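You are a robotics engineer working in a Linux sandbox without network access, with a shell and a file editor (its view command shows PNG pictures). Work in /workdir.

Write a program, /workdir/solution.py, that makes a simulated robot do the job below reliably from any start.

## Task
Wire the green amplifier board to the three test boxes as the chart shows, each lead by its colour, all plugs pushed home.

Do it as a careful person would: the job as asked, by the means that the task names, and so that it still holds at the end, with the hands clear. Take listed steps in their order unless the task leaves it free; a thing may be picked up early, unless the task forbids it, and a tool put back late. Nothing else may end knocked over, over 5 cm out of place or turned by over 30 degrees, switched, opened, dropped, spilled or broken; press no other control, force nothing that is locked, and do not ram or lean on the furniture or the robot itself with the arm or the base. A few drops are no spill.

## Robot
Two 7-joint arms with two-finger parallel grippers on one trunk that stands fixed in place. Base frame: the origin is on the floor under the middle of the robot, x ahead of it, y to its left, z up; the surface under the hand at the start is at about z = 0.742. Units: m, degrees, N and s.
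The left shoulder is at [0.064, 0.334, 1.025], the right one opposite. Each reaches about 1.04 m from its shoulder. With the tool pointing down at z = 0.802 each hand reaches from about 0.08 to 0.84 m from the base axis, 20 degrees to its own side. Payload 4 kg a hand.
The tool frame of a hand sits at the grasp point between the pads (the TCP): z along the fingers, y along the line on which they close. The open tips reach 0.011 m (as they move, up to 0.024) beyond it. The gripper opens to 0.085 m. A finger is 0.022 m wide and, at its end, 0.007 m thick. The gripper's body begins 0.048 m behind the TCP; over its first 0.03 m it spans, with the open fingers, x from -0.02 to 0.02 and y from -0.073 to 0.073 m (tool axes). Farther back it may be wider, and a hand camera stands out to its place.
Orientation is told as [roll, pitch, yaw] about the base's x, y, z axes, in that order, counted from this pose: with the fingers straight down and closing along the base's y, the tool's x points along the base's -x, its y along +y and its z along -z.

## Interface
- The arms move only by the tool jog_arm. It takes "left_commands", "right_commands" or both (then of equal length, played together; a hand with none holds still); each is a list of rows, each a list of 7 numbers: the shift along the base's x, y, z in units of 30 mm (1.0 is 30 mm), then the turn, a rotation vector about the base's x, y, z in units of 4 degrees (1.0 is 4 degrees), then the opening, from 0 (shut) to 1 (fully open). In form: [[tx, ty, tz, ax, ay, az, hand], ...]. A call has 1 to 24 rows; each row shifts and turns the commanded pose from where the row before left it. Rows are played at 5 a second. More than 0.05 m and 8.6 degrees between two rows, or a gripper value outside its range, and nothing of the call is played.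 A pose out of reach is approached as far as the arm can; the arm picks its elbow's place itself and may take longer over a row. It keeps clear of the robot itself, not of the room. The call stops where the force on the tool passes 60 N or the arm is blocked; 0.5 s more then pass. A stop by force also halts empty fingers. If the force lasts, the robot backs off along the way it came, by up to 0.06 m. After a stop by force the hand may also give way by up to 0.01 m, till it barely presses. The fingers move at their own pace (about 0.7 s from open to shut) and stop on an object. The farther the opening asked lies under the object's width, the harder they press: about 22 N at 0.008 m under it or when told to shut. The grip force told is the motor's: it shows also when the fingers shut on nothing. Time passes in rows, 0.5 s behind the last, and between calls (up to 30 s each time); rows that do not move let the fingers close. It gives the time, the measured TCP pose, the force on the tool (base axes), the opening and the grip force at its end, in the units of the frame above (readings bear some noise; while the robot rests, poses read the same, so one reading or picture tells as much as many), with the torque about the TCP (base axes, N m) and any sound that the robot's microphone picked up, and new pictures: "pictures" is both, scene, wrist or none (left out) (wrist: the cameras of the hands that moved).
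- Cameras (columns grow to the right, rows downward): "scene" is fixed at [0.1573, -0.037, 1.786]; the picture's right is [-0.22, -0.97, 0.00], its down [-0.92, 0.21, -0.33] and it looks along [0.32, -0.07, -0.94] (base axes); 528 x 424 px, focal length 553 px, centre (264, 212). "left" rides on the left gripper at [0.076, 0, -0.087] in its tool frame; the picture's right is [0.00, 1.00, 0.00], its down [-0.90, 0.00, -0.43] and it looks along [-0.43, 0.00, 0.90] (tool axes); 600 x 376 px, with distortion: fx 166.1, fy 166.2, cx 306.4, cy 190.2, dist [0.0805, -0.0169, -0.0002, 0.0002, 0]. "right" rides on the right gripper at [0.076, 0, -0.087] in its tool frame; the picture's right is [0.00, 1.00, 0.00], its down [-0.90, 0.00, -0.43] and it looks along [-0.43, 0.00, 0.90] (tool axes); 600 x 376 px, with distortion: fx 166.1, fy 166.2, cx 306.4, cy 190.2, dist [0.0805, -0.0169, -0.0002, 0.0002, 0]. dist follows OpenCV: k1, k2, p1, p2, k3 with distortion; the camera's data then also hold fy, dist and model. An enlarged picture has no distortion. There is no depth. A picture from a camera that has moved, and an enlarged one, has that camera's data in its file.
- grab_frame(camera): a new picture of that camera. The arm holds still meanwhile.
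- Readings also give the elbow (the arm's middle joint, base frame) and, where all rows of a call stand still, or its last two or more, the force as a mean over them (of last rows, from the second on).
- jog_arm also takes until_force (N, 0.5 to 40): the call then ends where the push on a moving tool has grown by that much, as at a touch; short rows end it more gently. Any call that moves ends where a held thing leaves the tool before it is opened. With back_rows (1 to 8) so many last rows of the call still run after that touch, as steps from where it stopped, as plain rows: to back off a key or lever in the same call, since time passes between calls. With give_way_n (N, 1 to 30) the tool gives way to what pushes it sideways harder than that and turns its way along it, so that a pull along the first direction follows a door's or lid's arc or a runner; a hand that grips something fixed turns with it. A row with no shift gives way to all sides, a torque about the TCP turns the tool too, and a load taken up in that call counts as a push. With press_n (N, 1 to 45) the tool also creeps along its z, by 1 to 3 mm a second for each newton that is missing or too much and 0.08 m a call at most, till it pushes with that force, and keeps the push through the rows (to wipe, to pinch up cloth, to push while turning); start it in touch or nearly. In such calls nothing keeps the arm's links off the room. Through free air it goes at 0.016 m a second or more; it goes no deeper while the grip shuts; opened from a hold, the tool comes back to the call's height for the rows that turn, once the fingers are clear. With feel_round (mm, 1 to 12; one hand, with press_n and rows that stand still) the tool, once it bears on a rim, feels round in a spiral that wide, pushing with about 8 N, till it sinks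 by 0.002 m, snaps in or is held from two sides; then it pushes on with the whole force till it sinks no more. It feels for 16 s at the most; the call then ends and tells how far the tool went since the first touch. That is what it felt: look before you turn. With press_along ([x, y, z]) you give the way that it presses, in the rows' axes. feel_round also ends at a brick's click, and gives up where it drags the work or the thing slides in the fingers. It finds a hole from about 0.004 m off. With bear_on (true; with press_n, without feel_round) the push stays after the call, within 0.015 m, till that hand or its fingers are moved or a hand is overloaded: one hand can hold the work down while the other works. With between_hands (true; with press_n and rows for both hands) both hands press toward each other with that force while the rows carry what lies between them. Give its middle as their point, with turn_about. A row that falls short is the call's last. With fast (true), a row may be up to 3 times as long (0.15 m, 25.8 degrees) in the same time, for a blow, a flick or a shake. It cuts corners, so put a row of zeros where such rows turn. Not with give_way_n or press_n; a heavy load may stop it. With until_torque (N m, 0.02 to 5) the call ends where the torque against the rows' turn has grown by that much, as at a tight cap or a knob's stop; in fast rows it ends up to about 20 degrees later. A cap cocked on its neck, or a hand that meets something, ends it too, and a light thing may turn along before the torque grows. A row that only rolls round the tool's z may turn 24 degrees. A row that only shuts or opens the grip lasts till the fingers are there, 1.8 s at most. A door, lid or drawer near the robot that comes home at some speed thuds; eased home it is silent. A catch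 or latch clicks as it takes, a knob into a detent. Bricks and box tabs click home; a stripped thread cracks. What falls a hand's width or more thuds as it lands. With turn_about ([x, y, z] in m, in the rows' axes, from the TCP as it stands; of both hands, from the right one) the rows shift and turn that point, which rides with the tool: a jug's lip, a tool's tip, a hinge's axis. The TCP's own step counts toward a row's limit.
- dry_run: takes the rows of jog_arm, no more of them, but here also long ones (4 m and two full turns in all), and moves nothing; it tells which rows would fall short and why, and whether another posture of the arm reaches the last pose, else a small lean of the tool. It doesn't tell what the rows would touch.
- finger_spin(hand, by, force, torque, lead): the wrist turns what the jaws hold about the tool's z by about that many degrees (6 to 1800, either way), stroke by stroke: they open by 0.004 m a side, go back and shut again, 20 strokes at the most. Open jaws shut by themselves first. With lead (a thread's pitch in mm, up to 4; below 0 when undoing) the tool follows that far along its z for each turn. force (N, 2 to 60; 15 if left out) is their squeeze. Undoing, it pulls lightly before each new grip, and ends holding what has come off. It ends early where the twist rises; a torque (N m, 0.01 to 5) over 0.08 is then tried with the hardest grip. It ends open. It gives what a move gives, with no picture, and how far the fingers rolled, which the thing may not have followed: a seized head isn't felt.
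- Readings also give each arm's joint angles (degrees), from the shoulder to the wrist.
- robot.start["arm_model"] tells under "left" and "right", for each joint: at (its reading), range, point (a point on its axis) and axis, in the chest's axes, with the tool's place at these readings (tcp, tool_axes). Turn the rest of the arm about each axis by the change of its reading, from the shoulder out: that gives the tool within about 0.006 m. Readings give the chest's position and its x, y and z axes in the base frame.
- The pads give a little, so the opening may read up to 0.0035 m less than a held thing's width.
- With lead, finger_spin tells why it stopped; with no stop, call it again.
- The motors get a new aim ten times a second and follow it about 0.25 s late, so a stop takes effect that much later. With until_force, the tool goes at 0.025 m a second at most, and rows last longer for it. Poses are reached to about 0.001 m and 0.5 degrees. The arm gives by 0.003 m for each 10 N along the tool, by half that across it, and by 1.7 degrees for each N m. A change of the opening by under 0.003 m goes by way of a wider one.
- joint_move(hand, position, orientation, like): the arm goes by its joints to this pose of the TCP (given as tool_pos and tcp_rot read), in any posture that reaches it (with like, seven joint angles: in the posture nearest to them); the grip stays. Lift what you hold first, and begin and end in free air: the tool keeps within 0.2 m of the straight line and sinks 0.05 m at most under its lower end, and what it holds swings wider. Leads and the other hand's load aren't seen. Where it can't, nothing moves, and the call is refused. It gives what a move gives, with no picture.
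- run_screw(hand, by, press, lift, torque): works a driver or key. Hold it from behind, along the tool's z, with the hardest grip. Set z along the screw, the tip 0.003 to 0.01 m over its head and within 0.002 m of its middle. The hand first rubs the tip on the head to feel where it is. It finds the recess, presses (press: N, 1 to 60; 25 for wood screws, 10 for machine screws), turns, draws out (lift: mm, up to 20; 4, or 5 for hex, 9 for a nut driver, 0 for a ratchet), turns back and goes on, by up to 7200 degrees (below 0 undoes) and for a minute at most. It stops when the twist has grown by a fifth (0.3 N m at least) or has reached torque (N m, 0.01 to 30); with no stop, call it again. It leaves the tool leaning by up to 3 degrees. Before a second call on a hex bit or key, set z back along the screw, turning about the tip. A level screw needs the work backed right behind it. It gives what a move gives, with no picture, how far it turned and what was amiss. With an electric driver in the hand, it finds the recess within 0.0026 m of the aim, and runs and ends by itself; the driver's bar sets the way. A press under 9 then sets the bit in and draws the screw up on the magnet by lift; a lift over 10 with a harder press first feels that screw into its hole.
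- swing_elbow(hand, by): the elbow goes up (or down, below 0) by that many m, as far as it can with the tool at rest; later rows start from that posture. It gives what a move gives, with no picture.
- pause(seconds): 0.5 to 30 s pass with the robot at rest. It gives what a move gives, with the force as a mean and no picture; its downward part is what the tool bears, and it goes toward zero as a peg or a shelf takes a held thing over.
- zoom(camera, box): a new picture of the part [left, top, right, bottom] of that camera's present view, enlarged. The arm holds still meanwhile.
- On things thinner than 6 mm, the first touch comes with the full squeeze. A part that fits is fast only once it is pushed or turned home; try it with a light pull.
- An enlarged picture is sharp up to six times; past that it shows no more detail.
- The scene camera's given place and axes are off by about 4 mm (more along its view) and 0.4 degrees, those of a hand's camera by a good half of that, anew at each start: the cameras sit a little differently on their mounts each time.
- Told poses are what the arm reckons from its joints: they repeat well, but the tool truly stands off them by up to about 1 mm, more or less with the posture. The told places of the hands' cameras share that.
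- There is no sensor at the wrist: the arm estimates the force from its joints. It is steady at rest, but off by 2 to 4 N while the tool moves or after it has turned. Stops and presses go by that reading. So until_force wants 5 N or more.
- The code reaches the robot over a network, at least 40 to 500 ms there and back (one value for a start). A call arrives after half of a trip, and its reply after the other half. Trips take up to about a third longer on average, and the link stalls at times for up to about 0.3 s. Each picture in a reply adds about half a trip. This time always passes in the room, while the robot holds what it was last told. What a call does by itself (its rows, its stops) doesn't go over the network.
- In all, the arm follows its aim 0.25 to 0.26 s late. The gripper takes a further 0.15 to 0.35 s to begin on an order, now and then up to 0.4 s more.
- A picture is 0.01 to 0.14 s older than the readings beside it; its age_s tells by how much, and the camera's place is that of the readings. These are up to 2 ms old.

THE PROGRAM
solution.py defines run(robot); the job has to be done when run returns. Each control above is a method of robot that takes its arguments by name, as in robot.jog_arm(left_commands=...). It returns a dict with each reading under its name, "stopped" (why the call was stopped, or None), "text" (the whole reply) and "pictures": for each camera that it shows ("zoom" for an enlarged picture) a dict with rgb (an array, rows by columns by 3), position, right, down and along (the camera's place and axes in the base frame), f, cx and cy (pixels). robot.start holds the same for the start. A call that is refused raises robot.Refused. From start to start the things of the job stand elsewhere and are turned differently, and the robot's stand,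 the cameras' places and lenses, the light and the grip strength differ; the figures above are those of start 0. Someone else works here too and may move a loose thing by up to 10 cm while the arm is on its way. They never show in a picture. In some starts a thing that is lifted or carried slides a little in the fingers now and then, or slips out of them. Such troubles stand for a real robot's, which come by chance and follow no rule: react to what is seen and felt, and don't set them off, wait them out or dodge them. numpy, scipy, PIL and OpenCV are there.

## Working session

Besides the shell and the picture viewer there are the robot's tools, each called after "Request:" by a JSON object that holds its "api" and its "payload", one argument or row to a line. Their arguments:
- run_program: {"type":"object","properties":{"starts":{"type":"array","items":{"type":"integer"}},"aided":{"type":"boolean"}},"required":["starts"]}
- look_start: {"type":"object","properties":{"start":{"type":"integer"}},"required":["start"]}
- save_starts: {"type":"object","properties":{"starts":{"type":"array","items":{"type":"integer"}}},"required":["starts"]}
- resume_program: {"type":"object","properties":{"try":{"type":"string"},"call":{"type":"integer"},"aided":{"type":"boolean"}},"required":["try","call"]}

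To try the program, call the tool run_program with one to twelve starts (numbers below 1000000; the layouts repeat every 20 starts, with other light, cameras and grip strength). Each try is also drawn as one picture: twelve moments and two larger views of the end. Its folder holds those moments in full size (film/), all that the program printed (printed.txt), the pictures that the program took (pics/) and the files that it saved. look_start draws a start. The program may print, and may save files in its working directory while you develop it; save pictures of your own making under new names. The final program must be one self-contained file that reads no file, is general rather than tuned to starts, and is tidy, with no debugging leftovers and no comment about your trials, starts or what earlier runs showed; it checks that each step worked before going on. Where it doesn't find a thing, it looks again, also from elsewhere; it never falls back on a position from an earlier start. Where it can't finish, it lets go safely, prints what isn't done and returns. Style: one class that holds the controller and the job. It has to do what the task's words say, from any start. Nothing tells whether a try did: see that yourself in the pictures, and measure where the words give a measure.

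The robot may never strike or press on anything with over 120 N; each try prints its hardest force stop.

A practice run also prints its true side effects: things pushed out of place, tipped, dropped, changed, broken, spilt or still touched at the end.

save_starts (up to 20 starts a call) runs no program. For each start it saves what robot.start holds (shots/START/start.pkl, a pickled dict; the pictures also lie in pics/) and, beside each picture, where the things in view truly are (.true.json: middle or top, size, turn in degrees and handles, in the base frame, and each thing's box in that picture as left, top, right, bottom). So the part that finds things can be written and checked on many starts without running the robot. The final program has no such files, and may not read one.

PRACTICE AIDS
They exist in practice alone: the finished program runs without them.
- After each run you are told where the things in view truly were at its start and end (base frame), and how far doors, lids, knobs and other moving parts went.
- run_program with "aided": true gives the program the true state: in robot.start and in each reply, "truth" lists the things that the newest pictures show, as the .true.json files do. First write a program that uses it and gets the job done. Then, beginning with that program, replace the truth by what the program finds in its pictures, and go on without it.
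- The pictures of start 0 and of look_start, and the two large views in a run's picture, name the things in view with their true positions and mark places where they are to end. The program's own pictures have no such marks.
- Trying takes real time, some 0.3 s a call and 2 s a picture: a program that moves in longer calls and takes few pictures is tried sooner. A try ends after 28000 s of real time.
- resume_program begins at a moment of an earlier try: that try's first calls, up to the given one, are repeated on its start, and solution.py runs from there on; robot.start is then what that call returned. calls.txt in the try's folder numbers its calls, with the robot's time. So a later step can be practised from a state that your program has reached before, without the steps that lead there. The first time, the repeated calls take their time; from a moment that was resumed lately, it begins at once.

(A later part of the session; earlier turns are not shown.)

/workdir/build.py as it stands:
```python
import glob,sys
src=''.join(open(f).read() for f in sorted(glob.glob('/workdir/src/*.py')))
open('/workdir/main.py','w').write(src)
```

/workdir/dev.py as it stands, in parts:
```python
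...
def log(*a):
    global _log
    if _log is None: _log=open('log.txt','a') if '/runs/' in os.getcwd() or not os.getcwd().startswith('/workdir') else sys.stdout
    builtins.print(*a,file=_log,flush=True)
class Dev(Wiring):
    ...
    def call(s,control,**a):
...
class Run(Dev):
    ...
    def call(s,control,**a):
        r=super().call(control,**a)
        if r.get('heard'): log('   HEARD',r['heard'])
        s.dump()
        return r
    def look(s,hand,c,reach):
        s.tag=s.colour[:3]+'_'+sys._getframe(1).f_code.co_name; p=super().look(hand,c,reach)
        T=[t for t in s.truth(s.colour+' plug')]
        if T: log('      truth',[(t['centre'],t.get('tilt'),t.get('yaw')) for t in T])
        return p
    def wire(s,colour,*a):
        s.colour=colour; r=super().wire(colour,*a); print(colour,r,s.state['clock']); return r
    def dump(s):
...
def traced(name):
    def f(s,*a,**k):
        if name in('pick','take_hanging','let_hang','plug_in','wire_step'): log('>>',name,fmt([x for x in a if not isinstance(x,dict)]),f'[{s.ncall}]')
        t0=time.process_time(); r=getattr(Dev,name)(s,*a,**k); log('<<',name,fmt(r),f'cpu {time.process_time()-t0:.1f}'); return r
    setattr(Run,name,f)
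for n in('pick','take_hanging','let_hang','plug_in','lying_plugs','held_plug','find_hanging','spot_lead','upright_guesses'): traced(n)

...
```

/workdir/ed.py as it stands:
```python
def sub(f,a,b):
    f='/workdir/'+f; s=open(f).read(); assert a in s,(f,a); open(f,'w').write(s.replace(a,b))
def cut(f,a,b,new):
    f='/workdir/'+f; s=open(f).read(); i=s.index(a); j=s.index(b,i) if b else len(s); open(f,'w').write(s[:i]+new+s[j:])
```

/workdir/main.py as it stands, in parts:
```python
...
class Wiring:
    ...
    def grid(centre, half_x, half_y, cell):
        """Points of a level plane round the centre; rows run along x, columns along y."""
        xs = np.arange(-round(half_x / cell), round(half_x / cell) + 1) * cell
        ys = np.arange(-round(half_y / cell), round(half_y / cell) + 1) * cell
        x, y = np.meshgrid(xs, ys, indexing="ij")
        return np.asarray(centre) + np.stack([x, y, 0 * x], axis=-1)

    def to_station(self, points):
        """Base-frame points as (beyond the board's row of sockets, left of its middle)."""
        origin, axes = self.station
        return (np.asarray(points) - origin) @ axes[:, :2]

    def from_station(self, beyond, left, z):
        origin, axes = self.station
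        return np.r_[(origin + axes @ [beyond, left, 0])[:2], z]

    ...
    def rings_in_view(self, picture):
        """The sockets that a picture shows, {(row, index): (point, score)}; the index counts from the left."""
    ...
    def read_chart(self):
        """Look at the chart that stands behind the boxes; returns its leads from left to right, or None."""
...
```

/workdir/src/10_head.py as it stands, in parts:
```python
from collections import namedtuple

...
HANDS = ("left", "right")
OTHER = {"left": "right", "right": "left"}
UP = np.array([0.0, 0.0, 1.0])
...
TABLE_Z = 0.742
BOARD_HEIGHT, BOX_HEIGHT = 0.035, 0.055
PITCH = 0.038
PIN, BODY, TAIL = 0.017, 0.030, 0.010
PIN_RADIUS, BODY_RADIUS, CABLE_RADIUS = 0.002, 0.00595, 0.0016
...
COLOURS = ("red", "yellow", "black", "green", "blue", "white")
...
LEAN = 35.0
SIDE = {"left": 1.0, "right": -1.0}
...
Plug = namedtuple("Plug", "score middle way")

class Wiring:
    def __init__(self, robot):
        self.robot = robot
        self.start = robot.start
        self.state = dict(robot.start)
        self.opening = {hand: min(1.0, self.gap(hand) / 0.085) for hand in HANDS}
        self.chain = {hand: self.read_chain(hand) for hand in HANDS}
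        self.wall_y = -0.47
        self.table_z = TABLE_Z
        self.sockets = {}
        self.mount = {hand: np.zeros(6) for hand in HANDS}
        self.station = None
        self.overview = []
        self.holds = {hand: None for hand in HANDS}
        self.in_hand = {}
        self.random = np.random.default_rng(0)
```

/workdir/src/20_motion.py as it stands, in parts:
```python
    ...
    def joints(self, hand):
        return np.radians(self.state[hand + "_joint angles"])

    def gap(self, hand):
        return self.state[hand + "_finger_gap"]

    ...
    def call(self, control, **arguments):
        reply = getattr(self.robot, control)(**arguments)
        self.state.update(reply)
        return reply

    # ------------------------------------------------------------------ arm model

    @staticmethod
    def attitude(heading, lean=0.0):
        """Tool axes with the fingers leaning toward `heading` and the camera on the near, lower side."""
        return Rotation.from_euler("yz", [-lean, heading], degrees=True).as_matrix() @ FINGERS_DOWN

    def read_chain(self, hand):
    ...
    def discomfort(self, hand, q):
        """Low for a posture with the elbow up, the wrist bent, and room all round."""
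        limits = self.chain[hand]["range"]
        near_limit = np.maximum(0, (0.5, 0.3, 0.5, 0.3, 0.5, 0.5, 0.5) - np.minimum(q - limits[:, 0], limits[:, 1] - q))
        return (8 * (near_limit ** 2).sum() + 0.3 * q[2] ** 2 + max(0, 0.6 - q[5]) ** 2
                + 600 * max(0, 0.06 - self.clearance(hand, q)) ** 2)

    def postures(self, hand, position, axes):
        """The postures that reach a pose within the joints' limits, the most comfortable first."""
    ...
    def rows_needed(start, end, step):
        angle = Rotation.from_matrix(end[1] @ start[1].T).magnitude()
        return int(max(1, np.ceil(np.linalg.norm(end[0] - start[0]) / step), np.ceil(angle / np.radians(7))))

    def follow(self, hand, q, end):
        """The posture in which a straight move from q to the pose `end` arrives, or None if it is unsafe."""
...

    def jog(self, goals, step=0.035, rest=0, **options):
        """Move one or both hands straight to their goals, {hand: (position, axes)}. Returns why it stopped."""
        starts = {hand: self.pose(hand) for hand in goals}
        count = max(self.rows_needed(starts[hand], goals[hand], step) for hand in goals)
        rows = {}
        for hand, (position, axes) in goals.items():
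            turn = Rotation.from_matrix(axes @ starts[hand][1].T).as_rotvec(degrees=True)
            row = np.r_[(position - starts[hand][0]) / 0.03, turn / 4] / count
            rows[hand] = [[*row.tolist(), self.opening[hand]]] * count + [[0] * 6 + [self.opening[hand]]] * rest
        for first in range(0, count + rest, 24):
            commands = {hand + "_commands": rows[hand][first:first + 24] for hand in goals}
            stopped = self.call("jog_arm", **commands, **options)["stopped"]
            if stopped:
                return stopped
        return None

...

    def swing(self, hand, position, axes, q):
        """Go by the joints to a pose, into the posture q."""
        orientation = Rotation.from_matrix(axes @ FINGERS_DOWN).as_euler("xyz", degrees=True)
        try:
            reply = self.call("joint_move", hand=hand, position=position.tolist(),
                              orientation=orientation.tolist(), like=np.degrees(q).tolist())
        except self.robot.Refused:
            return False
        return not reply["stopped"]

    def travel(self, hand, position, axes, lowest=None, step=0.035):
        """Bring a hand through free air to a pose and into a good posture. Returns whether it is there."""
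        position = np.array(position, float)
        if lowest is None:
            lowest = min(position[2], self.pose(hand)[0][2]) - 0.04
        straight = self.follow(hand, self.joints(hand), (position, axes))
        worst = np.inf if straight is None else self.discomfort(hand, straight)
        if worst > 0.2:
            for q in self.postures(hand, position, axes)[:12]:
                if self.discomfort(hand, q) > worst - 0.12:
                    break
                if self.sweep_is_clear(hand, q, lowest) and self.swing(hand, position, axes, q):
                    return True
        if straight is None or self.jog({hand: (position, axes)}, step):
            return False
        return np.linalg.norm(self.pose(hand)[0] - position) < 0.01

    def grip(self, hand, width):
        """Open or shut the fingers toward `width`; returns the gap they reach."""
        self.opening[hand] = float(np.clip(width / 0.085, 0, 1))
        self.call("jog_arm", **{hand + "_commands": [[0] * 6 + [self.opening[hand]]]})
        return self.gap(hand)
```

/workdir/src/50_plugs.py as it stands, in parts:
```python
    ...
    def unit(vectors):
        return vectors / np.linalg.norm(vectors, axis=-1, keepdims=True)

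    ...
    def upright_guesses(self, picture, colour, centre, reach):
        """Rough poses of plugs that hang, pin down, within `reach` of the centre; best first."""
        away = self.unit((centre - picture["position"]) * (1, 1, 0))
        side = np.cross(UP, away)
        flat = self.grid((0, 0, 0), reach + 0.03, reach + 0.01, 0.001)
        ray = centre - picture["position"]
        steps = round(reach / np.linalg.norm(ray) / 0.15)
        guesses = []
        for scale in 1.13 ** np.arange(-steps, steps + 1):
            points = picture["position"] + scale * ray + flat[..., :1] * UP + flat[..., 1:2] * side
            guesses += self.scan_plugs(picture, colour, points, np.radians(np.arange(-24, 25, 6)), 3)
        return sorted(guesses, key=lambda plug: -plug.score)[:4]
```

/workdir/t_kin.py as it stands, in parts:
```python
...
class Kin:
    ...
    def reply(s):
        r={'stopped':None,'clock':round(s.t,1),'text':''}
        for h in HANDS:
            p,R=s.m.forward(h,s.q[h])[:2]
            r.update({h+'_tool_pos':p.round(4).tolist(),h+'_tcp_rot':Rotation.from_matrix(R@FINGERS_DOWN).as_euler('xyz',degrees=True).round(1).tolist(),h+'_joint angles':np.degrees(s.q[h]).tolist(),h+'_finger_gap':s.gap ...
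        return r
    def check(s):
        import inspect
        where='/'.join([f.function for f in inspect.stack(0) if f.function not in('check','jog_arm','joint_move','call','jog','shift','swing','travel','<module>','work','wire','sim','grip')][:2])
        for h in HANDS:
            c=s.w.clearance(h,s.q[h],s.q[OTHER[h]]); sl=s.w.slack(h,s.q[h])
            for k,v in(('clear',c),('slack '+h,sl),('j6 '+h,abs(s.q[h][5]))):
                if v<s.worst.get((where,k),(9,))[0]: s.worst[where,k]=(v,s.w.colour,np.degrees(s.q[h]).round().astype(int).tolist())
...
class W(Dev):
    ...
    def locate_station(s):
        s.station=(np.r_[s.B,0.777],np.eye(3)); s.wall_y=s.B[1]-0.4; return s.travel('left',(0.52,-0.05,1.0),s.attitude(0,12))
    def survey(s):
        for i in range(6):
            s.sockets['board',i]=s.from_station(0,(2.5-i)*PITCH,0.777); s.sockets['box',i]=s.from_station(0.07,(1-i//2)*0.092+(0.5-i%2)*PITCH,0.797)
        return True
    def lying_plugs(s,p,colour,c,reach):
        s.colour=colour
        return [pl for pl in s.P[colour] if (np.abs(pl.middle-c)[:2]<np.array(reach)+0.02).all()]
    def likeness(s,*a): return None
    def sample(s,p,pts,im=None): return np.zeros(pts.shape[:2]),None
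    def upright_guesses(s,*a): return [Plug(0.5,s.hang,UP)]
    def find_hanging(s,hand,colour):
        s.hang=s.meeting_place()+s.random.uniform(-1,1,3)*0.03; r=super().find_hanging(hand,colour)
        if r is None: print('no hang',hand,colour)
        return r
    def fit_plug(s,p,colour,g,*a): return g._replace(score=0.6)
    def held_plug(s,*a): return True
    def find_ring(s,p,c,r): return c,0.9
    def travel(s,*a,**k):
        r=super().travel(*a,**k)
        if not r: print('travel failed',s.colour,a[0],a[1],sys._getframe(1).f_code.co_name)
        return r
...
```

```bash
cd /workdir && cat > src/25_places.py <<'E'

    def azimuth(self, hand, position):
        """The direction from the hand's shoulder to a place, degrees."""
        offset = position - self.chain[hand]["points"][1]
        return np.degrees(np.arctan2(offset[1], offset[0]))

    def easy(self, hand, position, lean, roll=0):
        """An attitude at this place that keeps the wrist well within its range."""
        return self.attitude(self.azimuth(hand, position) + 33 + roll, lean)

    def park(self, hand):
        """Raise a hand to its own side, out of the other's way."""
        position = np.array([0.46, 0.38, 1.1] if hand == "left" else [0.44, self.wall_y + 0.16, 1.17])
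        if np.linalg.norm(self.pose(hand)[0] - position) < 0.01:
            return True
        self.rise(hand, 0.19)
        return self.travel(hand, position, self.easy(hand, position, 15))

E
cat > src/60_pick.py <<'E'
    # ------------------------------------------------------------------ picking a lead up

    def look_over(self, hand, turn):
        """Take pictures of the hand's side of the table; each turn takes them from another place."""
        beyond, left = [(-0.06, 0.2), (-0.1, 0.26), (0.02, 0.14), (0.08, 0.22)][turn]
        position = self.from_station(beyond, SIDE[hand] * left, TABLE_Z + 0.27)
        self.park(OTHER[hand])
        if self.travel(hand, position, self.easy(hand, position, 10)):
            for left in (0.3, 0.0) if hand == "left" else (-0.26,):
                for beyond in (-0.11, 0.11):
                    centre = self.from_station(beyond, left, TABLE_Z + BODY_RADIUS)
                    self.overview.append((self.look(hand, centre, (0.13, 0.17, 0)), centre))

    def level(self, point):
        """How high over the table a thing lies at this place."""
        beyond, left = self.to_station(point)
        if abs(left) < 0.125 and -0.085 < beyond < 0.025:
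            return BOARD_HEIGHT
        return BOX_HEIGHT if abs(left) < 0.135 and 0.045 < beyond < 0.155 else 0.0

    def spot_lead(self, colour):
        """Roughly where a plug of this colour lies, or None. Looks anew if the overview shows none."""
        for turn in range(4):
            if not self.overview:
                for hand in HANDS:
                    self.look_over(hand, turn)
            for height in (0.0, BOARD_HEIGHT, BOX_HEIGHT):
                plugs = [plug for picture, centre in self.overview if height == 0 or abs(self.to_station(centre)[1]) < 0.1
                         for plug in self.lying_plugs(picture, colour, centre + height * UP, (0.11, 0.15))
                         if self.level(plug.middle) == height and self.to_station(plug.middle)[0] < 0.22]
                if plugs:
                    return max(plugs, key=lambda plug: plug.score - 0.1 * self.times_tried(plug.middle, 0.06))
            self.overview = []
        return None

    def times_tried(self, point, within):
        return sum(np.linalg.norm(point - tried) < within for tried in self.tried_grips)

    def crowding(self, picture, plug, along):
        """What speaks against gripping a lying plug at `along` from its middle."""
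        side = np.cross(UP, plug.way)
        flat = self.grid((along, 0, 0), 0.012, 0.025, 0.001)
        points = plug.middle + flat[..., :1] * plug.way + flat[..., 1:2] * side
        shares = [self.sample(picture, points, self.likeness(picture, colour))[0] for colour in COLOURS]
        taken = np.max([share - np.percentile(share, 30) for share in shares], axis=0)
        under_fingers = max(taken[:, 7:18].mean(), taken[:, -18:-7].mean())
        spot = plug.middle + along * plug.way
        beyond, left = self.to_station(spot)
        room = min(np.hypot(max(0, abs(left) - 0.135), max(0, -0.085 - beyond)), left + 0.39, 0.46 - left)
        return (under_fingers + 3 * max(0, 0.07 - room) + 4 * abs(along) - 0.3 * plug.score
                + 0.2 * self.times_tried(spot, 0.004) + 0.1 * self.times_tried(spot, 0.015))

    def pick_attitude(self, hand, position, way):
        """Fingers down across a plug, rolled and tipped so that the arm can take it and lift it."""
        heading = np.degrees(np.arctan2(way[1], way[0]))

        def effort(axes):
            for q in self.postures(hand, position, axes)[:1]:
                ends = [self.follow(hand, q, (position + rise * UP, axes)) for rise in (-0.055, 0.25)]
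                if all(end is not None for end in ends):
                    return (sum(self.discomfort(hand, end) for end in ends) + 10 * (1 + axes[2, 2])
                            + 0.15 * np.abs(q - self.joints(hand)).max())
            return np.inf

        return min((self.attitude(heading + roll, lean) for roll in (0, 180) for lean in (0, -10, 10)), key=effort)

    def pick(self, colour):
        """Find the lead, take it across one of its plugs and lift it clear. Returns whether a hand has it."""
        rough = self.spot_lead(colour)
        if rough is None:
            return False
        hand = "left" if self.to_station(rough.middle)[1] > 0 else "right"
        self.park(OTHER[hand])
        self.opening[hand] = 0.019 / 0.085
        position = rough.middle + 0.16 * UP
        position[1] = max(position[1], self.wall_y + 0.13)
        if not self.travel(hand, position, self.easy(hand, position, 0)):
            self.tried_grips.append(rough.middle)
            return False
        picture = self.look(hand, rough.middle, (0.075, 0.075, 0))
        grips = [(plug, along) for plug in self.lying_plugs(picture, colour, rough.middle, (0.06, 0.06))
                 for along in (0, -0.005, 0.005, -0.01, 0.01, -0.015, 0.015)]
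        if not grips:
            self.tried_grips.append(rough.middle)
            self.overview = []
            return False
        plug, along = min(grips, key=lambda grip: self.crowding(picture, *grip))
        self.tried_grips.append(plug.middle + along * plug.way)
        if not self.take_lying(hand, colour, plug, along):
            return False
        self.tried_grips = []
        if not (self.shift(hand, 0.06 * UP, step=0.012) and self.rise(hand, 0.34, step=0.025)):
            return False
        position, axes = self.pose(hand)
        return self.travel(hand, (np.clip(position[0], 0.42, 0.58), max(position[1], self.wall_y + 0.15), TABLE_Z + 0.48), axes)

    def take_lying(self, hand, colour, plug, along):
        """Come down over a lying plug, look at it once more, and grip it at `along` from its middle."""
        above = plug.middle + along * plug.way + 0.075 * UP
        axes = self.pick_attitude(hand, above, plug.way)
        if not (self.travel(hand, above + 0.07 * UP, axes) and self.jog({hand: (above, axes)})):
            return False
        again = self.lying_plugs(self.look(hand, plug.middle, (0.04, 0.04, 0)), colour, plug.middle, (0.015, 0.015))
        again = [seen for seen in again if np.linalg.norm(seen.middle - plug.middle) < 0.008 and seen.way @ plug.way > 0.98]
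        if not again:
            return False
        plug = again[0]
        goal = plug.middle + along * plug.way - 0.0205 * axes[:, 2] + 0.008 * abs(axes[2, 0]) * UP
        self.jog({hand: (goal + 0.02 * UP, axes)}, 0.01, until_force=10)
        self.jog({hand: (goal, axes)}, 0.005, until_force=8)
        if self.pose(hand)[0][2] > goal[2] + 0.002:
            return False
        if not 0.009 < self.grip(hand, 0) < 0.0135:
            self.grip(hand, 0.019)
            return False
        self.holds[hand], self.in_hand[hand] = "across", (axes.T @ (plug.middle - goal), axes.T @ plug.way)
        return True

E
cat > src/70_take.py <<'E'
    # ------------------------------------------------------------------ getting both plugs upright in the hands

    def meeting_place(self):
        """Where a plug is to hang when a hand takes it: over the free table beside the board."""
        return np.array([0.52, self.station[0][1] + 0.2, TABLE_Z + 0.185])

    @staticmethod
    def tcp_for(plug, axes):
        """Where the tool stands to hold a plug with the front of its body clear of the fingertips."""
        return plug.middle + 0.009 * plug.way - 0.012 * axes[:, 2]

    @staticmethod
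    def aligning(start, end):
        """The least turn from one direction into another."""
        axis = np.cross(start, end)
        sine = np.linalg.norm(axis) + 1e-9
        return Rotation.from_rotvec(axis / sine * np.arctan2(sine, start @ end)).as_matrix()

    def carrying(self, hand, position, roll=0):
        """The attitude at a place in which the cable leaves the held plug away from the hand."""
        if self.holds[hand] != "across":
            return self.easy(hand, position, 15, roll)
        axes = self.easy(hand, position, 60, roll + 15 * (hand == "right"))
        return axes if self.in_hand[hand][1][0] > 0 else axes * (-1, -1, 1)

    def hanging_pose(self, hand, roll=0):
        """The pose in which the holding hand lets the lead's other plug hang at the meeting place."""
        place = self.meeting_place()
        axes = self.carrying(hand, place, roll)
        middle, way = self.in_hand[hand]
        ahead = self.unit(axes @ way * (1, 1, 0))
        hang = 0.025 * ahead - 0.305 * UP if self.holds[hand] == "across" else 0.04 * ahead - 0.232 * UP
        return place - hang - axes @ middle, axes

    def taking(self, hand, plug, roll=0, lean=LEAN):
        """The pose just short of an upright plug, and the one in which the fingers hold it."""
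        axes = self.aligning(UP, plug.way) @ self.easy(hand, plug.middle, lean, roll + 30 * (hand == "right"))
        goal = self.tcp_for(plug, axes)
        return (goal - 0.05 * np.cross(axes[:, 1], plug.way), axes), (goal, axes)

    def find_hanging(self, hand, colour):
        """Measure the hanging plug from two sides; None if it isn't seen."""
        plug, reach, pictures = Plug(0.0, self.meeting_place(), UP), 0.08, []
        for back, aside, up in ((0.1, 0.08, 0.07), (0.06, -0.01, 0.05), (0.08, 0.06, 0.02), (0.13, 0, 0.09), (0.06, 0.07, 0.05)):
            goal, axes = self.taking(hand, plug._replace(way=UP))[1]
            position = goal - back * np.cross(axes[:, 1], UP) + aside * SIDE[hand] * axes[:, 1] + up * UP
            if not self.travel(hand, position, axes):
                continue
            pictures.append(self.look(hand, plug.middle, np.array([0.6, 0.6, 1.0]) * reach + 0.01))
            fits = []
            for guess in self.upright_guesses(pictures[-1], colour, plug.middle, reach) + ([plug] if plug.score else []):
                ray = self.unit(guess.middle - pictures[-1]["position"])
                leeway = [0.008 * ray, 0.002 * self.unit(np.cross(ray, UP)), 0.002 * UP]
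                fits.append(self.fit_plug(pictures[-2 if plug.score else -1:], colour, guess, leeway, np.eye(3)[:2] * 0.14))
            best = max(fits, key=lambda fit: fit.score, default=plug._replace(score=0.0))
            self.note("hanging", best)
            if best.score > 0.42 and plug.score:
                return best
            plug, reach = (best, 0.04) if best.score > 0.3 else (plug._replace(score=0.0), 0.08)
        return None

    def keep_grip(self, hand, plug):
        """Remember how the plug sits in the hand; the fingers have pressed it into the plane between them."""
        position, axes = self.pose(hand)
        self.in_hand[hand] = (axes.T @ (plug.middle - position) * (1, 0, 1), self.unit(axes.T @ plug.way * (1, 0, 1)))

    def check_grip(self, hand, colour, picture):
        """Measure the held plug in a picture of that hand. Returns whether it sits fit for plugging in."""
        position, axes = self.pose(hand)
        middle, way = position + axes @ self.in_hand[hand][0], axes @ self.in_hand[hand][1]
        across = np.cross(axes[:, 1], way)
        plug = max((self.fit_plug([picture], colour, Plug(0, middle + slid * way, way),
                                  [0.003 * way, 0.003 * across, 0.001 * axes[:, 1]], [0.06 * across, 0.01 * axes[:, 1]], True)
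                    for slid in (0, -0.006, 0.006)), key=lambda fit: fit.score)
        middle, way = axes.T @ (plug.middle - position), axes.T @ plug.way
        lean = np.degrees(np.arctan2(-way[0], -way[2]))
        sticks_out = (np.array([0.011, 0, 0.024]) - middle) @ way + BODY / 2
        self.note("grip", hand, plug.score, middle, way, lean, sticks_out, "was", *self.in_hand[hand])
        self.in_hand[hand] = (middle, way)
        fit = plug.score > 0.25 and abs(lean - LEAN) < 15 and 0.002 < sticks_out < 0.02
        self.holds[hand] = "upright" if fit else "askew"
        return fit

    def take_hanging(self, hand, colour, attempt):
        """Let the other hand's lead hang, and take its free plug. Returns whether that worked."""
        holder = OTHER[hand]
        self.opening[hand] = 0.6
        if not (self.rise(holder, 0.4, step=0.025)
                and self.travel(holder, *self.hanging_pose(holder, (0, 25, -15)[attempt % 3]), step=0.025)):
            return False
        self.call("pause", seconds=1.5)
        plug = self.find_hanging(hand, colour)
        if plug is None or not self.holds[holder]:
            return False

        def effort(choice):
            q = self.joints(hand)
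            for pose in self.taking(hand, plug, *choice):
                q = self.follow(hand, q, pose)
                if q is None:
                    return np.inf
            return self.discomfort(hand, q) + 0.003 * abs(choice[0]) + 0.02 * abs(choice[1] - LEAN)

        choice = min(((roll, LEAN + more) for roll in (0, -20, 20, -40, 40) for more in (0, -6, 6)), key=effort)
        before, goal = self.taking(hand, plug, *choice)
        self.note("take", choice, effort(choice))
        if effort(choice) == np.inf or not self.jog({hand: before}, 0.025):
            return False
        if self.jog({hand: goal}, 0.012) and 0.0095 < self.grip(hand, 0) < 0.0135:
            self.keep_grip(hand, plug)
            self.check_grip(hand, colour, self.look(hand, plug.middle, (0.008, 0.008, 0.033)))
            return self.side_by_side()
        self.grip(hand, 0.05)
        self.jog({hand: before})
        return False

    def side_by_side(self):
        """Bring the hands beside each other over the meeting place, the lead slack between them."""
        place = self.meeting_place()
        positions = {"left": place + (-0.02, 0.07, 0.1), "right": place + (0.03, -0.08, 0.1)}
        return self.jog({hand: (positions[hand], self.carrying(hand, positions[hand])) for hand in HANDS}, 0.022)

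    def let_hang(self, hand):
        """Let go of this hand's plug so that it hangs from the other hand."""
        position, axes = self.hanging_pose(OTHER[hand])
        aside = position + (-0.02, 0.16, -0.07) if hand == "left" else position + (0.07, -0.14, -0.07)
        if not self.jog({OTHER[hand]: (position, axes), hand: (aside, self.carrying(hand, aside))}, 0.022):
            return False
        self.grip(hand, 0.05)
        return self.shift(hand, (0, 0.07 * SIDE[hand], 0.02))

    def lay_down(self, hand):
        """Lower the hand's lead onto the table at the meeting place and let go of it."""
        place = self.meeting_place() + (0, 0.05, 0)
        self.park(OTHER[hand])
        self.rise(hand, 0.4, step=0.025)
        for ahead, height in ((0.06, 0.4), (0.04, 0.2), (-0.04, 0.06)):
            position = np.r_[place[0] + ahead, place[1], TABLE_Z + height]
            if not self.travel(hand, position, self.easy(hand, position, 0), step=0.025):
                break
        self.grip(hand, 0.05)
        self.overview = []

E
cat > src/80_plug.py <<'E'
    # ------------------------------------------------------------------ plugging in

    def tip(self, hand):
        """Where the tip of the held plug's pin is."""
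        middle, way = self.in_hand[hand]
        position, axes = self.pose(hand)
        return position + axes @ (middle - (BODY / 2 + PIN) * way)

    def bring_tip(self, hand, socket, offset, step):
        """Stand the held plug upright with its tip near a socket; the other hand follows if it holds the lead."""
        middle, way = self.in_hand[hand]
        axes = self.easy(hand, socket, LEAN)
        axes = self.aligning(axes @ way, UP) @ axes
        goals = {hand: (socket + offset - axes @ (middle - (BODY / 2 + PIN) * way), axes)}
        if self.holds[OTHER[hand]]:
            position = socket + (0.05, 0.15 * SIDE[OTHER[hand]], 0.15)
            goals[OTHER[hand]] = (position, self.carrying(OTHER[hand], position))
        if not self.jog(goals, step):
            return False
        if self.state["right_elbow"][1] < self.wall_y + 0.12:
            self.call("swing_elbow", hand="right", by=0.1)
        return True

    @staticmethod
    def meet(sights):
        """The point nearest to the rays (eye, point)."""
        across = [np.eye(3) - np.outer(point - eye, point - eye) / np.sum((point - eye) ** 2) for eye, point in sights]
        return np.linalg.solve(sum(across), sum(a @ eye for a, (eye, _) in zip(across, sights)))

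    def sight_socket(self, picture, socket, reach):
        """The ray (eye, point) on which a picture shows the socket, in a list that is empty if it is hidden."""
        ring, score = self.find_ring(picture, socket, reach)
        self.note("ring", (ring - socket) * 1000, score)
        seen = score > 0.55 or score > 0.25 and np.linalg.norm(ring - socket) < 0.002
        return [(picture["position"], ring)] if seen else []

    def aim(self, hand, colour, name):
        """Bring the held plug over a socket, measuring both anew. Returns the socket's place, or None."""
        socket = self.sockets[name]
        side = self.easy(hand, socket, LEAN)[:, 1]
        for ahead, aside in ((0.04, 0), (0.01, 0.03), (0.02, -0.03)):
            if not self.bring_tip(hand, socket, ahead * np.cross(side, UP) + aside * side + 0.085 * UP, 0.025):
                return None
            high = self.sight_socket(self.look(hand, socket, (0.028, 0.028, 0)), socket, 0.017)
            if high:
                socket = high[0][1]
                break
        if not (self.bring_tip(hand, socket, 0.06 * UP, 0.02) and self.bring_tip(hand, socket, 0.01 * UP, 0.012)):
            return None
        picture = self.look(hand, socket + 0.03 * UP, (0.01, 0.01, 0.036))
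        low = self.sight_socket(picture, socket, 0.006)
        if low:
            socket = self.meet(high + low) if high else low[0][1]
        self.sockets[name] = np.r_[socket[:2], self.sockets[name][2]]
        return socket if self.check_grip(hand, colour, picture) and self.bring_tip(hand, socket, 0.005 * UP, 0.01) else None

    def brush_cables_off(self, hand, socket, reach):
        """Circle the socket with the pin just over the panel, so that no cable stays under the plug's rim."""
        angles = np.linspace(0, 2 * np.pi, 13)
        circle = np.c_[reach * np.cos(angles), 0.011 * np.sin(angles), 0 * angles]
        places = socket + 0.0015 * UP + np.vstack([np.zeros((2, 3)), circle[:1] / 2, circle, circle[:1] / 2, np.zeros((1, 3))])
        self.steps(hand, np.diff(np.vstack([self.tip(hand), places]), axis=0))

    def enter(self, hand, colour, socket):
        """Lower the pin into the socket's mouth; where it lands beside it, look again and correct."""
        for _ in range(4):
            self.shift(hand, (socket - self.tip(hand)) * (1, 1, 0) - 0.011 * UP, step=0.002, until_force=9)
            self.note("depth", (socket - self.tip(hand))[2])
            if not self.holds[hand] or (socket - self.tip(hand))[2] > 0.004:
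                return bool(self.holds[hand])
            picture = self.look(hand, socket + 0.025 * UP, (0.01, 0.01, 0.032))
            if not self.check_grip(hand, colour, picture):
                return False
            eye, tip = picture["position"], self.tip(hand)
            landed = eye + (tip - eye) * (socket[2] - eye[2]) / (tip[2] - eye[2])
            self.note("missed by", landed - socket, tip - socket)
            middle, way = self.in_hand[hand]
            self.in_hand[hand] = (middle + self.pose(hand)[1].T @ (landed - tip), way)
            self.shift(hand, 0.004 * UP)
            self.shift(hand, socket + 0.002 * UP - self.tip(hand), step=0.003)
        return False

    def stands_proud(self, hand, colour, socket):
        """How far the plug in a socket is from home, as the hand's camera sees it; None if it shows no plug."""
        picture = self.look(hand, socket + 0.022 * UP, (0.012, 0.012, 0.03))
        side = self.unit(np.cross(UP, socket - picture["position"]))
        plug = max((self.fit_plug([picture], colour, Plug(0, socket + (BODY / 2 + proud) * UP, UP),
                                  [0.002 * UP, 0.0007 * side], [0.02 * side], bool(self.holds[hand]))
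                    for proud in (0, 0.004, 0.008)), key=lambda fit: fit.score)
        self.note("stands", plug.score, plug.middle - socket - BODY / 2 * UP)
        return plug.middle[2] - BODY / 2 - socket[2] if plug.score > 0.3 else None

    def press_home(self, hand, colour, socket):
        """Push the entered plug till it snaps in. Returns whether it is home."""
        for force in (21, 27):
            if not self.snapped:
                self.steps(hand, np.zeros((10, 3)), press_n=force, press_along=[0, 0, -1])
                self.note("pressed", force, (socket - self.tip(hand))[2], self.snapped)
        for _ in range(3):
            if self.force(hand)[2] > 6:
                self.steps(hand, [0.0004 * self.force(hand)[2] * UP])
        proud = self.stands_proud(hand, colour, socket)
        return self.snapped or proud is not None and proud < 0.0008

    def plug_in(self, hand, colour, name, attempt):
        """Push the held plug home in a socket and let go. Returns whether it is home; if not, it is drawn out."""
        self.snapped = False
        socket = self.aim(hand, colour, name)
        if socket is not None:
            self.brush_cables_off(hand, socket, (0.011, 0.02, -0.025, 0.03)[attempt % 4])
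            if self.holds[hand] and self.enter(hand, colour, socket) and self.press_home(hand, colour, socket):
                self.grip(hand, 0.024)
                self.shift(hand, -0.05 * self.pose(hand)[1][:, 2], step=0.015)
                self.park(hand)
                return True
        self.rise(hand, 0.125, step=0.005)
        return False

    def unplug(self, hand, colour, name):
        """Take a plug out of its socket again. Returns whether the hand has it."""
        self.park(OTHER[hand])
        self.opening[hand] = 0.024 / 0.085
        plug = Plug(1.0, self.sockets[name] + BODY / 2 * UP, UP)
        axes = self.easy(hand, plug.middle, LEAN)
        goal = self.tcp_for(plug, axes)
        if not (self.travel(hand, goal - 0.14 * axes[:, 2], axes) and self.jog({hand: (goal - 0.04 * axes[:, 2], axes)}, 0.02)
                and self.jog({hand: (goal, axes)}, 0.005, until_force=8)):
            return False
        if not 0.0095 < self.grip(hand, 0) < 0.0135:
            self.grip(hand, 0.024)
            self.shift(hand, -0.05 * axes[:, 2], step=0.015)
            return False
        self.keep_grip(hand, plug)
        self.holds[hand] = "upright"
        self.shift(hand, 0.035 * UP, step=0.003)
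        self.overview = []
        return True

    def note(self, *words):
        pass

E
cat > src/90_job.py <<'E'
    # ------------------------------------------------------------------ the job

    def next_step(self, colour, board, box, plugged, failures):
        """Do what the lead needs next; `plugged` holds its sockets so far. Returns the step and whether it worked."""
        holders = [hand for hand in HANDS if self.holds[hand]]
        poor = [hand for grip in ("across", "askew") for hand in HANDS if self.holds[hand] == grip]
        if plugged and self.holds["right"] == "upright":
            worked = self.plug_in("right", colour, box, failures["box"])
            plugged += [box] * worked
            return "box", worked
        if plugged:
            self.grip("right", 0.03)
            worked = self.unplug("left", colour, board)
            if worked:
                plugged.clear()
            return "unplug", worked
        if not holders:
            return "pick", self.pick(colour)
        if len(holders) == 1:
            if failures["take"] % 3 == 2:
                self.lay_down(holders[0])
                return "take", False
            return "take", self.take_hanging(OTHER[holders[0]], colour, failures["take"])
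        if poor:
            return "let go", self.let_hang(poor[0])
        worked = self.plug_in("left", colour, board, failures["board"])
        plugged += [board] * worked
        return "board", worked

    def wire(self, colour, board, box):
        """Bring one lead into its two sockets, the board's first. Returns whether both plugs are home."""
        plugged, failures = [], Counter()
        self.tried_grips = []
        for _ in range(40):
            step, worked = self.next_step(colour, board, box, plugged, failures)
            self.note("STEP", colour, step, worked, self.holds)
            if len(plugged) == 2:
                return True
            if not worked:
                failures[step] += 1
                for hand in HANDS:
                    if not self.holds[hand]:
                        self.park(hand)
                if failures[step] >= 7:
                    break
        self.let_go(plugged)
        return False

    def let_go(self, plugged):
        """Put down what the hands hold."""
        if all(self.holds.values()):
            self.side_by_side()
            self.grip("right", 0.05)
        for hand in HANDS:
            if self.holds[hand] and not plugged:
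                self.lay_down(hand)
            self.grip(hand, 0.05)
            self.park(hand)

    def work(self):
        position, axes = self.pose("right")
        self.travel("right", (position[0], max(position[1], -0.3), 1.12), axes)
        self.park("right")
        if not (self.locate_station() and self.survey()):
            undone = ["all leads: the sockets were not found"]
        elif not (leads := self.read_chart()):
            undone = ["all leads: the chart could not be read"]
        else:
            undone = [f"the {colour} lead" for colour, board, box in leads
                      if not self.wire(colour, ("board", board), ("box", box))]
        for hand in HANDS:
            self.park(hand)
        print("Not done: " + ", ".join(undone) if undone else "All six leads are plugged in.")


def run(robot):
    Wiring(robot).work()
E
cat > e1.py <<'E'
from ed import *
cut('src/10_head.py','class Wiring:',None,'''class Wiring:
    def __init__(self, robot):
        self.robot = robot
        self.start = robot.start
        self.state = dict(robot.start)
        self.random = np.random.default_rng(0)
        self.opening = {hand: min(1.0, self.gap(hand) / 0.085) for hand in HANDS}
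        self.chain = {hand: self.read_chain(hand) for hand in HANDS}
        self.mount = {hand: np.zeros(6) for hand in HANDS}  # how far each camera sits off its told place
        self.station = None  # middle and axes of the board's row of sockets
        self.wall_y = -0.47
        self.sockets = {}
        self.overview = []
        self.tried_grips = []
        self.holds = {hand: None for hand in HANDS}  # None, "across", "askew" or "upright"
        self.in_hand = {}  # the held plug's middle and axis in the tool frame
        self.snapped = False

''')
sub('src/20_motion.py','''        self.state.update(reply)
''','''        self.state.update(reply)
        self.snapped |= "snap" in (reply.get("heard") or "")
        for hand in HANDS:
            if self.gap(hand) < 0.008:
                self.holds[hand] = None
''')
cut('src/20_motion.py','    def jog(self','    def swing(self','''    def jog(self, goals, step=0.035, **options):
        """Move one or both hands straight to their goals, {hand: (position, axes)}. Returns whether they got there."""
        starts = {hand: self.pose(hand) for hand in goals}
        count = max(self.rows_needed(starts[hand], goals[hand], step) for hand in goals)
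        rows = {}
        for hand, (position, axes) in goals.items():
            turn = Rotation.from_matrix(axes @ starts[hand][1].T).as_rotvec(degrees=True)
            row = np.r_[(position - starts[hand][0]) / 0.03, turn / 4] / count
            rows[hand] = [[*row.tolist(), self.opening[hand]]] * count
        for first in range(0, count, 24):
            commands = {hand + "_commands": rows[hand][first:first + 24] for hand in goals}
            if self.call("jog_arm", **commands, **options)["stopped"]:
                return False
        return all(np.linalg.norm(self.pose(hand)[0] - goals[hand][0]) < 0.008 for hand in goals)

    def shift(self, hand, by, **options):
        position, axes = self.pose(hand)
        return self.jog({hand: (position + by, axes)}, **options)

    def rise(self, hand, height, **options):
        """Go straight up, if need be, till the tool is this high over the table."""
        missing = TABLE_Z + height - self.pose(hand)[0][2]
        return missing < 0.005 or self.shift(hand, missing * UP, **options)

    def steps(self, hand, shifts, **options):
        """Play the shifts as the rows of one call."""
        rows = [[*(np.array(shift) / 0.03).tolist(), 0, 0, 0, self.opening[hand]] for shift in shifts]
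        self.call("jog_arm", **{hand + "_commands": rows}, **options)

''')
sub('src/20_motion.py','''        if straight is None or self.jog({hand: (position, axes)}, step):
            return False
        return np.linalg.norm(self.pose(hand)[0] - position) < 0.01
''','''        return straight is not None and self.jog({hand: (position, axes)}, step)
''')
sub('src/20_motion.py','position, axes, lowest=None, step=0.035):','position, axes, step=0.035):')
sub('src/20_motion.py','''        if lowest is None:
            lowest = min(''','''        lowest = min(''')
sub('src/20_motion.py','''        self.call("jog_arm", **{hand + "_commands": [[0] * 6 + [self.opening[hand]]]})
''','''        if width > 0:
            self.holds[hand] = None
        self.steps(hand, np.zeros((1, 3)))
''')
sub('src/10_head.py','from collections import namedtuple','from collections import Counter, namedtuple')
import glob
for f in glob.glob('src/*.py'):
    s=open(f).read().replace('self.table_z','TABLE_Z'); open(f,'w').write(s)
sub('src/50_plugs.py','np.arange(-24, 25, 6)','np.arange(-42, 43, 6)')
sub('dev.py',"for n in('pick','take_hanging','let_hang','plug_in','lying_plugs','held_plug','find_hanging','spot_lead','upright_guesses'): traced(n)","for n in('pick','take_hanging','let_hang','plug_in','unplug','lay_down','lying_plugs','find_hanging','spot_lead'): traced(n)")
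sub('dev.py',"'plug_in','wire_step')","'plug_in','unplug','lay_down')")
sub('dev.py',"r=super().wire(colour,*a); print(colour,r,s.state['clock']); return r","r=super().wire(colour,*a); print(colour,r,s.state['clock'],end='; '); return r\n    def jog(s,goals,*a,**k):\n        r=super().jog(goals,*a,**k)\n        if not r and 'until_force' not in k and not s.state['stopped']: log('   SHORT',{h:goals[h][0]-s.pose(h)[0] for h in goals},[l for l in s.state['text'].split(chr(10)) if not l.startswith(('left_','right_','clock','chest'))])\n        return r")
cut('t_kin.py','    def survey(s):','    def lying_plugs','''    def rings_in_view(s,p): return {}
    def survey(s):
        super().survey()
        for i in range(6):
            s.sockets['board',i]=s.from_station(0,(2.5-i)*PITCH,0.777); s.sockets['box',i]=s.from_station(0.07,(1-i//2)*0.092+(0.5-i%2)*PITCH,0.797)
        return True
    def wiring_in_view(s,p): return [('red',1,0),('yellow',0,2),('black',4,1),('green',2,3),('blue',3,4),('white',5,5)]
    def note(s,*a):
        if a[0]=='STEP' and not a[3]: print('   FAIL',*a)
        if a[0]=='take' and a[2]>1: print('   take',*a[1:],s.way.round(2),s.holds)
    def press_home(s,hand,c,socket): s.shift(hand,socket-0.017*UP-s.tip(hand)); return True
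    def level(s,p): return 0.0
''')
sub('t_kin.py','return [Plug(0.5,s.hang,UP)]','return [Plug(0.5,s.hang,s.way)]')
sub('t_kin.py','''*0.03; r=super()''','''*0.025; a=s.random.uniform(0,6.3); s.way=s.unit(np.r_[0.4*np.cos(a),0.4*np.sin(a),1]+(0.3*s.unit(s.pose(OTHER[hand])[1][:,2]*[1,1,0]) if s.holds[OTHER[hand]]=='upright' else 0)); r=super()''')
sub('t_kin.py',"    def held_plug(s,*a): return True\n","")
sub('t_kin.py',"'work','wire','sim','grip')","'work','wire','sim','grip','next_step','steps')")
E
python3 e1.py && python3 build.py && export OMP_NUM_THREADS=1 && (python3 t_kin.py 0 2 14 > v/k1.txt 2>&1 & python3 t_kin.py 3 5 7 > v/k2.txt 2>&1; wait; cat v/k1.txt v/k2.txt | cut -c1-170)
```

```text
   take (-20, 41.0) 1.1788707288585805 [0.37 0.04 0.93] {'left': None, 'right': 'across'}
travel failed yellow right (np.float64(0.42), np.float64(-0.3396), 1.222) pick
   FAIL STEP yellow pick False {'left': None, 'right': 'across'}
travel failed green left (np.float64(0.42), np.float64(-0.0599), 1.222) pick
   FAIL STEP green pick False {'left': 'across', 'right': None}
   take (-40, 41.0) 1.5064745602954237 [-0.14  0.34  0.93] {'left': 'across', 'right': None}
All six leads are plugged in.
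== 0 [ 0.45 -0.17] t 773 joint moves 9 last white {'left': None, 'right': None} cpu 9
    pick slack left 0.085 blue [46, 22, 19, 47, -8, 112, 124]
    take_hanging slack left 0.047 black [3, 27, -33, 42, 16, 114, 154]
    take_hanging slack right 0.043 red [-16, 21, -27, 52, -10, 115, -45]
    side_by_side/take_hanging clear -0.015 blue [59, 7, 4, 110, 72, 50, -101]
   take (-40, 41.0) 1.6375380976104474 [0.37 0.04 0.93] {'left': None, 'right': 'across'}
travel failed yellow right (np.float64(0.42), np.float64(-0.2638), 1.222) pick
   FAIL STEP yellow pick False {'left': None, 'right': 'across'}
   take (0, 35.0) inf [-0.14  0.34  0.93] {'left': 'across', 'right': None}
   FAIL STEP blue take False {'left': 'across', 'right': None}
   take (0, 35.0) inf [-0.23  0.29  0.93] {'left': 'across', 'right': None}
   FAIL STEP blue take False {'left': 'across', 'right': None}
   FAIL STEP blue take False {'left': None, 'right': None}
   take (0, 35.0) inf [-0.2   0.32  0.93] {'left': 'across', 'right': None}
   FAIL STEP blue take False {'left': 'across', 'right': None}
travel failed blue right [0.5293 0.0912 1.1791] take_hanging
   FAIL STEP blue take False {'left': None, 'right': 'upright'}
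travel failed blue right [0.58  0.18  1.142] lay_down
   FAIL STEP blue take False {'left': None, 'right': None}
   take (0, 35.0) inf [0.02 0.37 0.93] {'left': 'across', 'right': None}
   FAIL STEP blue take False {'left': 'across', 'right': None}
Not done: the blue lead
== 2 [ 0.45 -0.07] t 878 joint moves 16 last white {'left': None, 'right': None} cpu 8
    take_lying/pick clear 0.009 white [-23, 26, -19, 129, 31, 19, -39]
    rise/pick clear 0.006 white [-29, 22, -26, 127, 27, 25, -35]
    take_hanging slack left 0.055 blue [36, 21, -2, 50, 19, 114, 15]
    take_hanging slack right 0.075 yellow [15, 22, 2, 62, -26, 113, -35]
travel failed  left [ 0.713  -0.0721  0.957 ] survey
travel failed  left [ 0.6901 -0.0225  0.957 ] survey
travel failed  left [ 0.6441 -0.0629  0.937 ] survey
travel failed  left [ 0.6919 -0.0675  0.977 ] survey
travel failed  right [ 0.6998 -0.0472  0.957 ] survey
   take (-40, 41.0) 1.1223215502052466 [0.37 0.04 0.93] {'left': None, 'right': 'across'}
travel failed yellow right (np.float64(0.58), np.float64(-0.288), 1.222) pick
   FAIL STEP yellow pick False {'left': None, 'right': 'across'}
travel failed green left (np.float64(0.5308), np.float64(0.145), 1.222) pick
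   FAIL STEP green pick False {'left': 'across', 'right': None}
travel failed blue left (np.float64(0.58), np.float64(0.2171), 1.222) pick
   FAIL STEP blue pick False {'left': 'across', 'right': None}
   take (0, 35.0) inf [-0.14  0.34  0.93] {'left': 'across', 'right': None}
   FAIL STEP blue take False {'left': 'across', 'right': None}
   take (0, 35.0) inf [-0.23  0.29  0.93] {'left': 'across', 'right': None}
   FAIL STEP blue take False {'left': 'across', 'right': None}
   FAIL STEP blue take False {'left': None, 'right': None}
travel failed blue left (np.float64(0.58), np.float64(0.2171), 1.222) pick
   FAIL STEP blue pick False {'left': 'across', 'right': None}
   take (0, 35.0) inf [-0.2   0.32  0.93] {'left': 'across', 'right': None}
   FAIL STEP blue take False {'left': 'across', 'right': None}
travel failed blue right [0.5292 0.0892 1.1791] take_hanging
   FAIL STEP blue take False {'left': None, 'right': 'upright'}
travel failed blue right [0.58  0.178 1.142] lay_down
   FAIL STEP blue take False {'left': None, 'right': None}
travel failed blue left (np.float64(0.58), np.float64(0.2172), 1.222) pick
   FAIL STEP blue pick False {'left': 'across', 'right': None}
   take (0, 35.0) inf [0.02 0.37 0.93] {'left': 'across', 'right': None}
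   FAIL STEP blue take False {'left': 'across', 'right': None}
travel failed white right (np.float64(0.58), np.float64(-0.32200000000000006), 1.222) pick
   FAIL STEP white pick False {'left': None, 'right': 'across'}
Not done: the blue lead
== 14 [ 0.648 -0.072] t 871 joint moves 18 last white {'left': None, 'right': None} cpu 7
    take_hanging slack left 0.063 blue [21, 43, 39, 28, -28, 113, -3]
    take_hanging slack right 0.065 red [5, 25, 2, 42, -1, 113, -3]
    rise/take_hanging slack left 0.063 blue [21, 43, 39, 28, -28, 113, -3]
travel failed  left [ 0.6647 -0.1744  0.957 ] survey
travel failed  left [ 0.6491 -0.122   0.957 ] survey
travel failed  left [ 0.5978 -0.1554  0.937 ] survey
travel failed  left [ 0.6445 -0.1668  0.977 ] survey
   take (-40, 41.0) 1.0802368557272293 [0.37 0.04 0.93] {'left': None, 'right': 'across'}
travel failed black left (np.float64(0.58), np.float64(0.188), 1.222) pick
   FAIL STEP black pick False {'left': 'across', 'right': None}
travel failed green left (np.float64(0.4979), np.float64(0.0271), 1.222) pick
   FAIL STEP green pick False {'left': 'across', 'right': None}
   take (0, 35.0) inf [-0.14  0.34  0.93] {'left': 'across', 'right': None}
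   FAIL STEP blue take False {'left': 'across', 'right': None}
   take (0, 35.0) inf [-0.23  0.29  0.93] {'left': 'across', 'right': None}
   FAIL STEP blue take False {'left': 'across', 'right': None}
   FAIL STEP blue take False {'left': None, 'right': None}
   take (-20, 41.0) 1.4218015557730634 [-0.2   0.32  0.93] {'left': 'across', 'right': None}
All six leads are plugged in.
== 3 [ 0.6  -0.17] t 848 joint moves 15 last white {'left': None, 'right': None} cpu 8
    pick slack left 0.104 blue [29, 35, 22, 25, -16, 111, 8]
    take_hanging slack left 0.064 blue [30, 37, 2, 21, 9, 113, 20]
    side_by_side/take_hanging clear 0.004 blue [73, 7, 19, 110, 70, 48, 80]
    lay_down slack left 0.084 blue [23, 43, -14, 25, 10, 112, 145]
   take (-20, 41.0) 1.7706006912105972 [0.37 0.04 0.93] {'left': None, 'right': 'across'}
travel failed blue left (np.float64(0.58), np.float64(0.192), 1.222) pick
   FAIL STEP blue pick False {'left': 'across', 'right': None}
   take (0, 35.0) inf [-0.14  0.34  0.93] {'left': 'across', 'right': None}
   FAIL STEP blue take False {'left': 'across', 'right': None}
   take (0, 35.0) inf [-0.23  0.29  0.93] {'left': 'across', 'right': None}
   FAIL STEP blue take False {'left': 'across', 'right': None}
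   FAIL STEP blue take False {'left': None, 'right': None}
travel failed blue left (np.float64(0.58), np.float64(0.1921), 1.222) pick
   FAIL STEP blue pick False {'left': 'across', 'right': None}
   take (-40, 41.0) 1.1175357363451508 [-0.2   0.32  0.93] {'left': 'across', 'right': None}
travel failed white right (np.float64(0.5232), np.float64(-0.32000000000000006), 1.222) pick
   FAIL STEP white pick False {'left': None, 'right': 'across'}
All six leads are plugged in.
== 5 [ 0.55 -0.07] t 865 joint moves 13 last white {'left': None, 'right': None} cpu 7
    pick slack left 0.063 green [28, 25, -23, 43, 11, 113, 157]
    take_hanging clear 0.006 yellow [-24, 26, -31, 91, -53, 63, -78]
    take_hanging slack left 0.063 green [28, 25, -23, 43, 11, 113, 157]
    side_by_side/take_hanging clear -0.004 blue [8, 5, -43, 114, 74, 56, -105]
    let_hang clear 0.006 yellow [-24, 26, -31, 91, -53, 63, -78]
travel failed  left [ 0.6145 -0.1757  0.957 ] survey
travel failed  left [ 0.6013 -0.1227  0.957 ] survey
   take (-20, 41.0) 1.1757519711135038 [0.37 0.04 0.93] {'left': None, 'right': 'across'}
travel failed green left (np.float64(0.42), np.float64(-0.0669), 1.222) pick
   FAIL STEP green pick False {'left': 'across', 'right': None}
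travel failed blue left (np.float64(0.5118), np.float64(0.1011), 1.222) pick
   FAIL STEP blue pick False {'left': 'across', 'right': None}
   take (-40, 41.0) 1.490487577716693 [-0.14  0.34  0.93] {'left': 'across', 'right': None}
All six leads are plugged in.
== 7 [ 0.55 -0.17] t 760 joint moves 11 last white {'left': None, 'right': None} cpu 6
    pick slack right 0.041 white [1, 26, 29, 42, -14, 115, -152]
    take_hanging slack right 0.041 white [1, 26, 29, 42, -14, 115, -152]
    side_by_side/take_hanging clear -0.015 blue [52, 8, -4, 109, 72, 51, -102]
```

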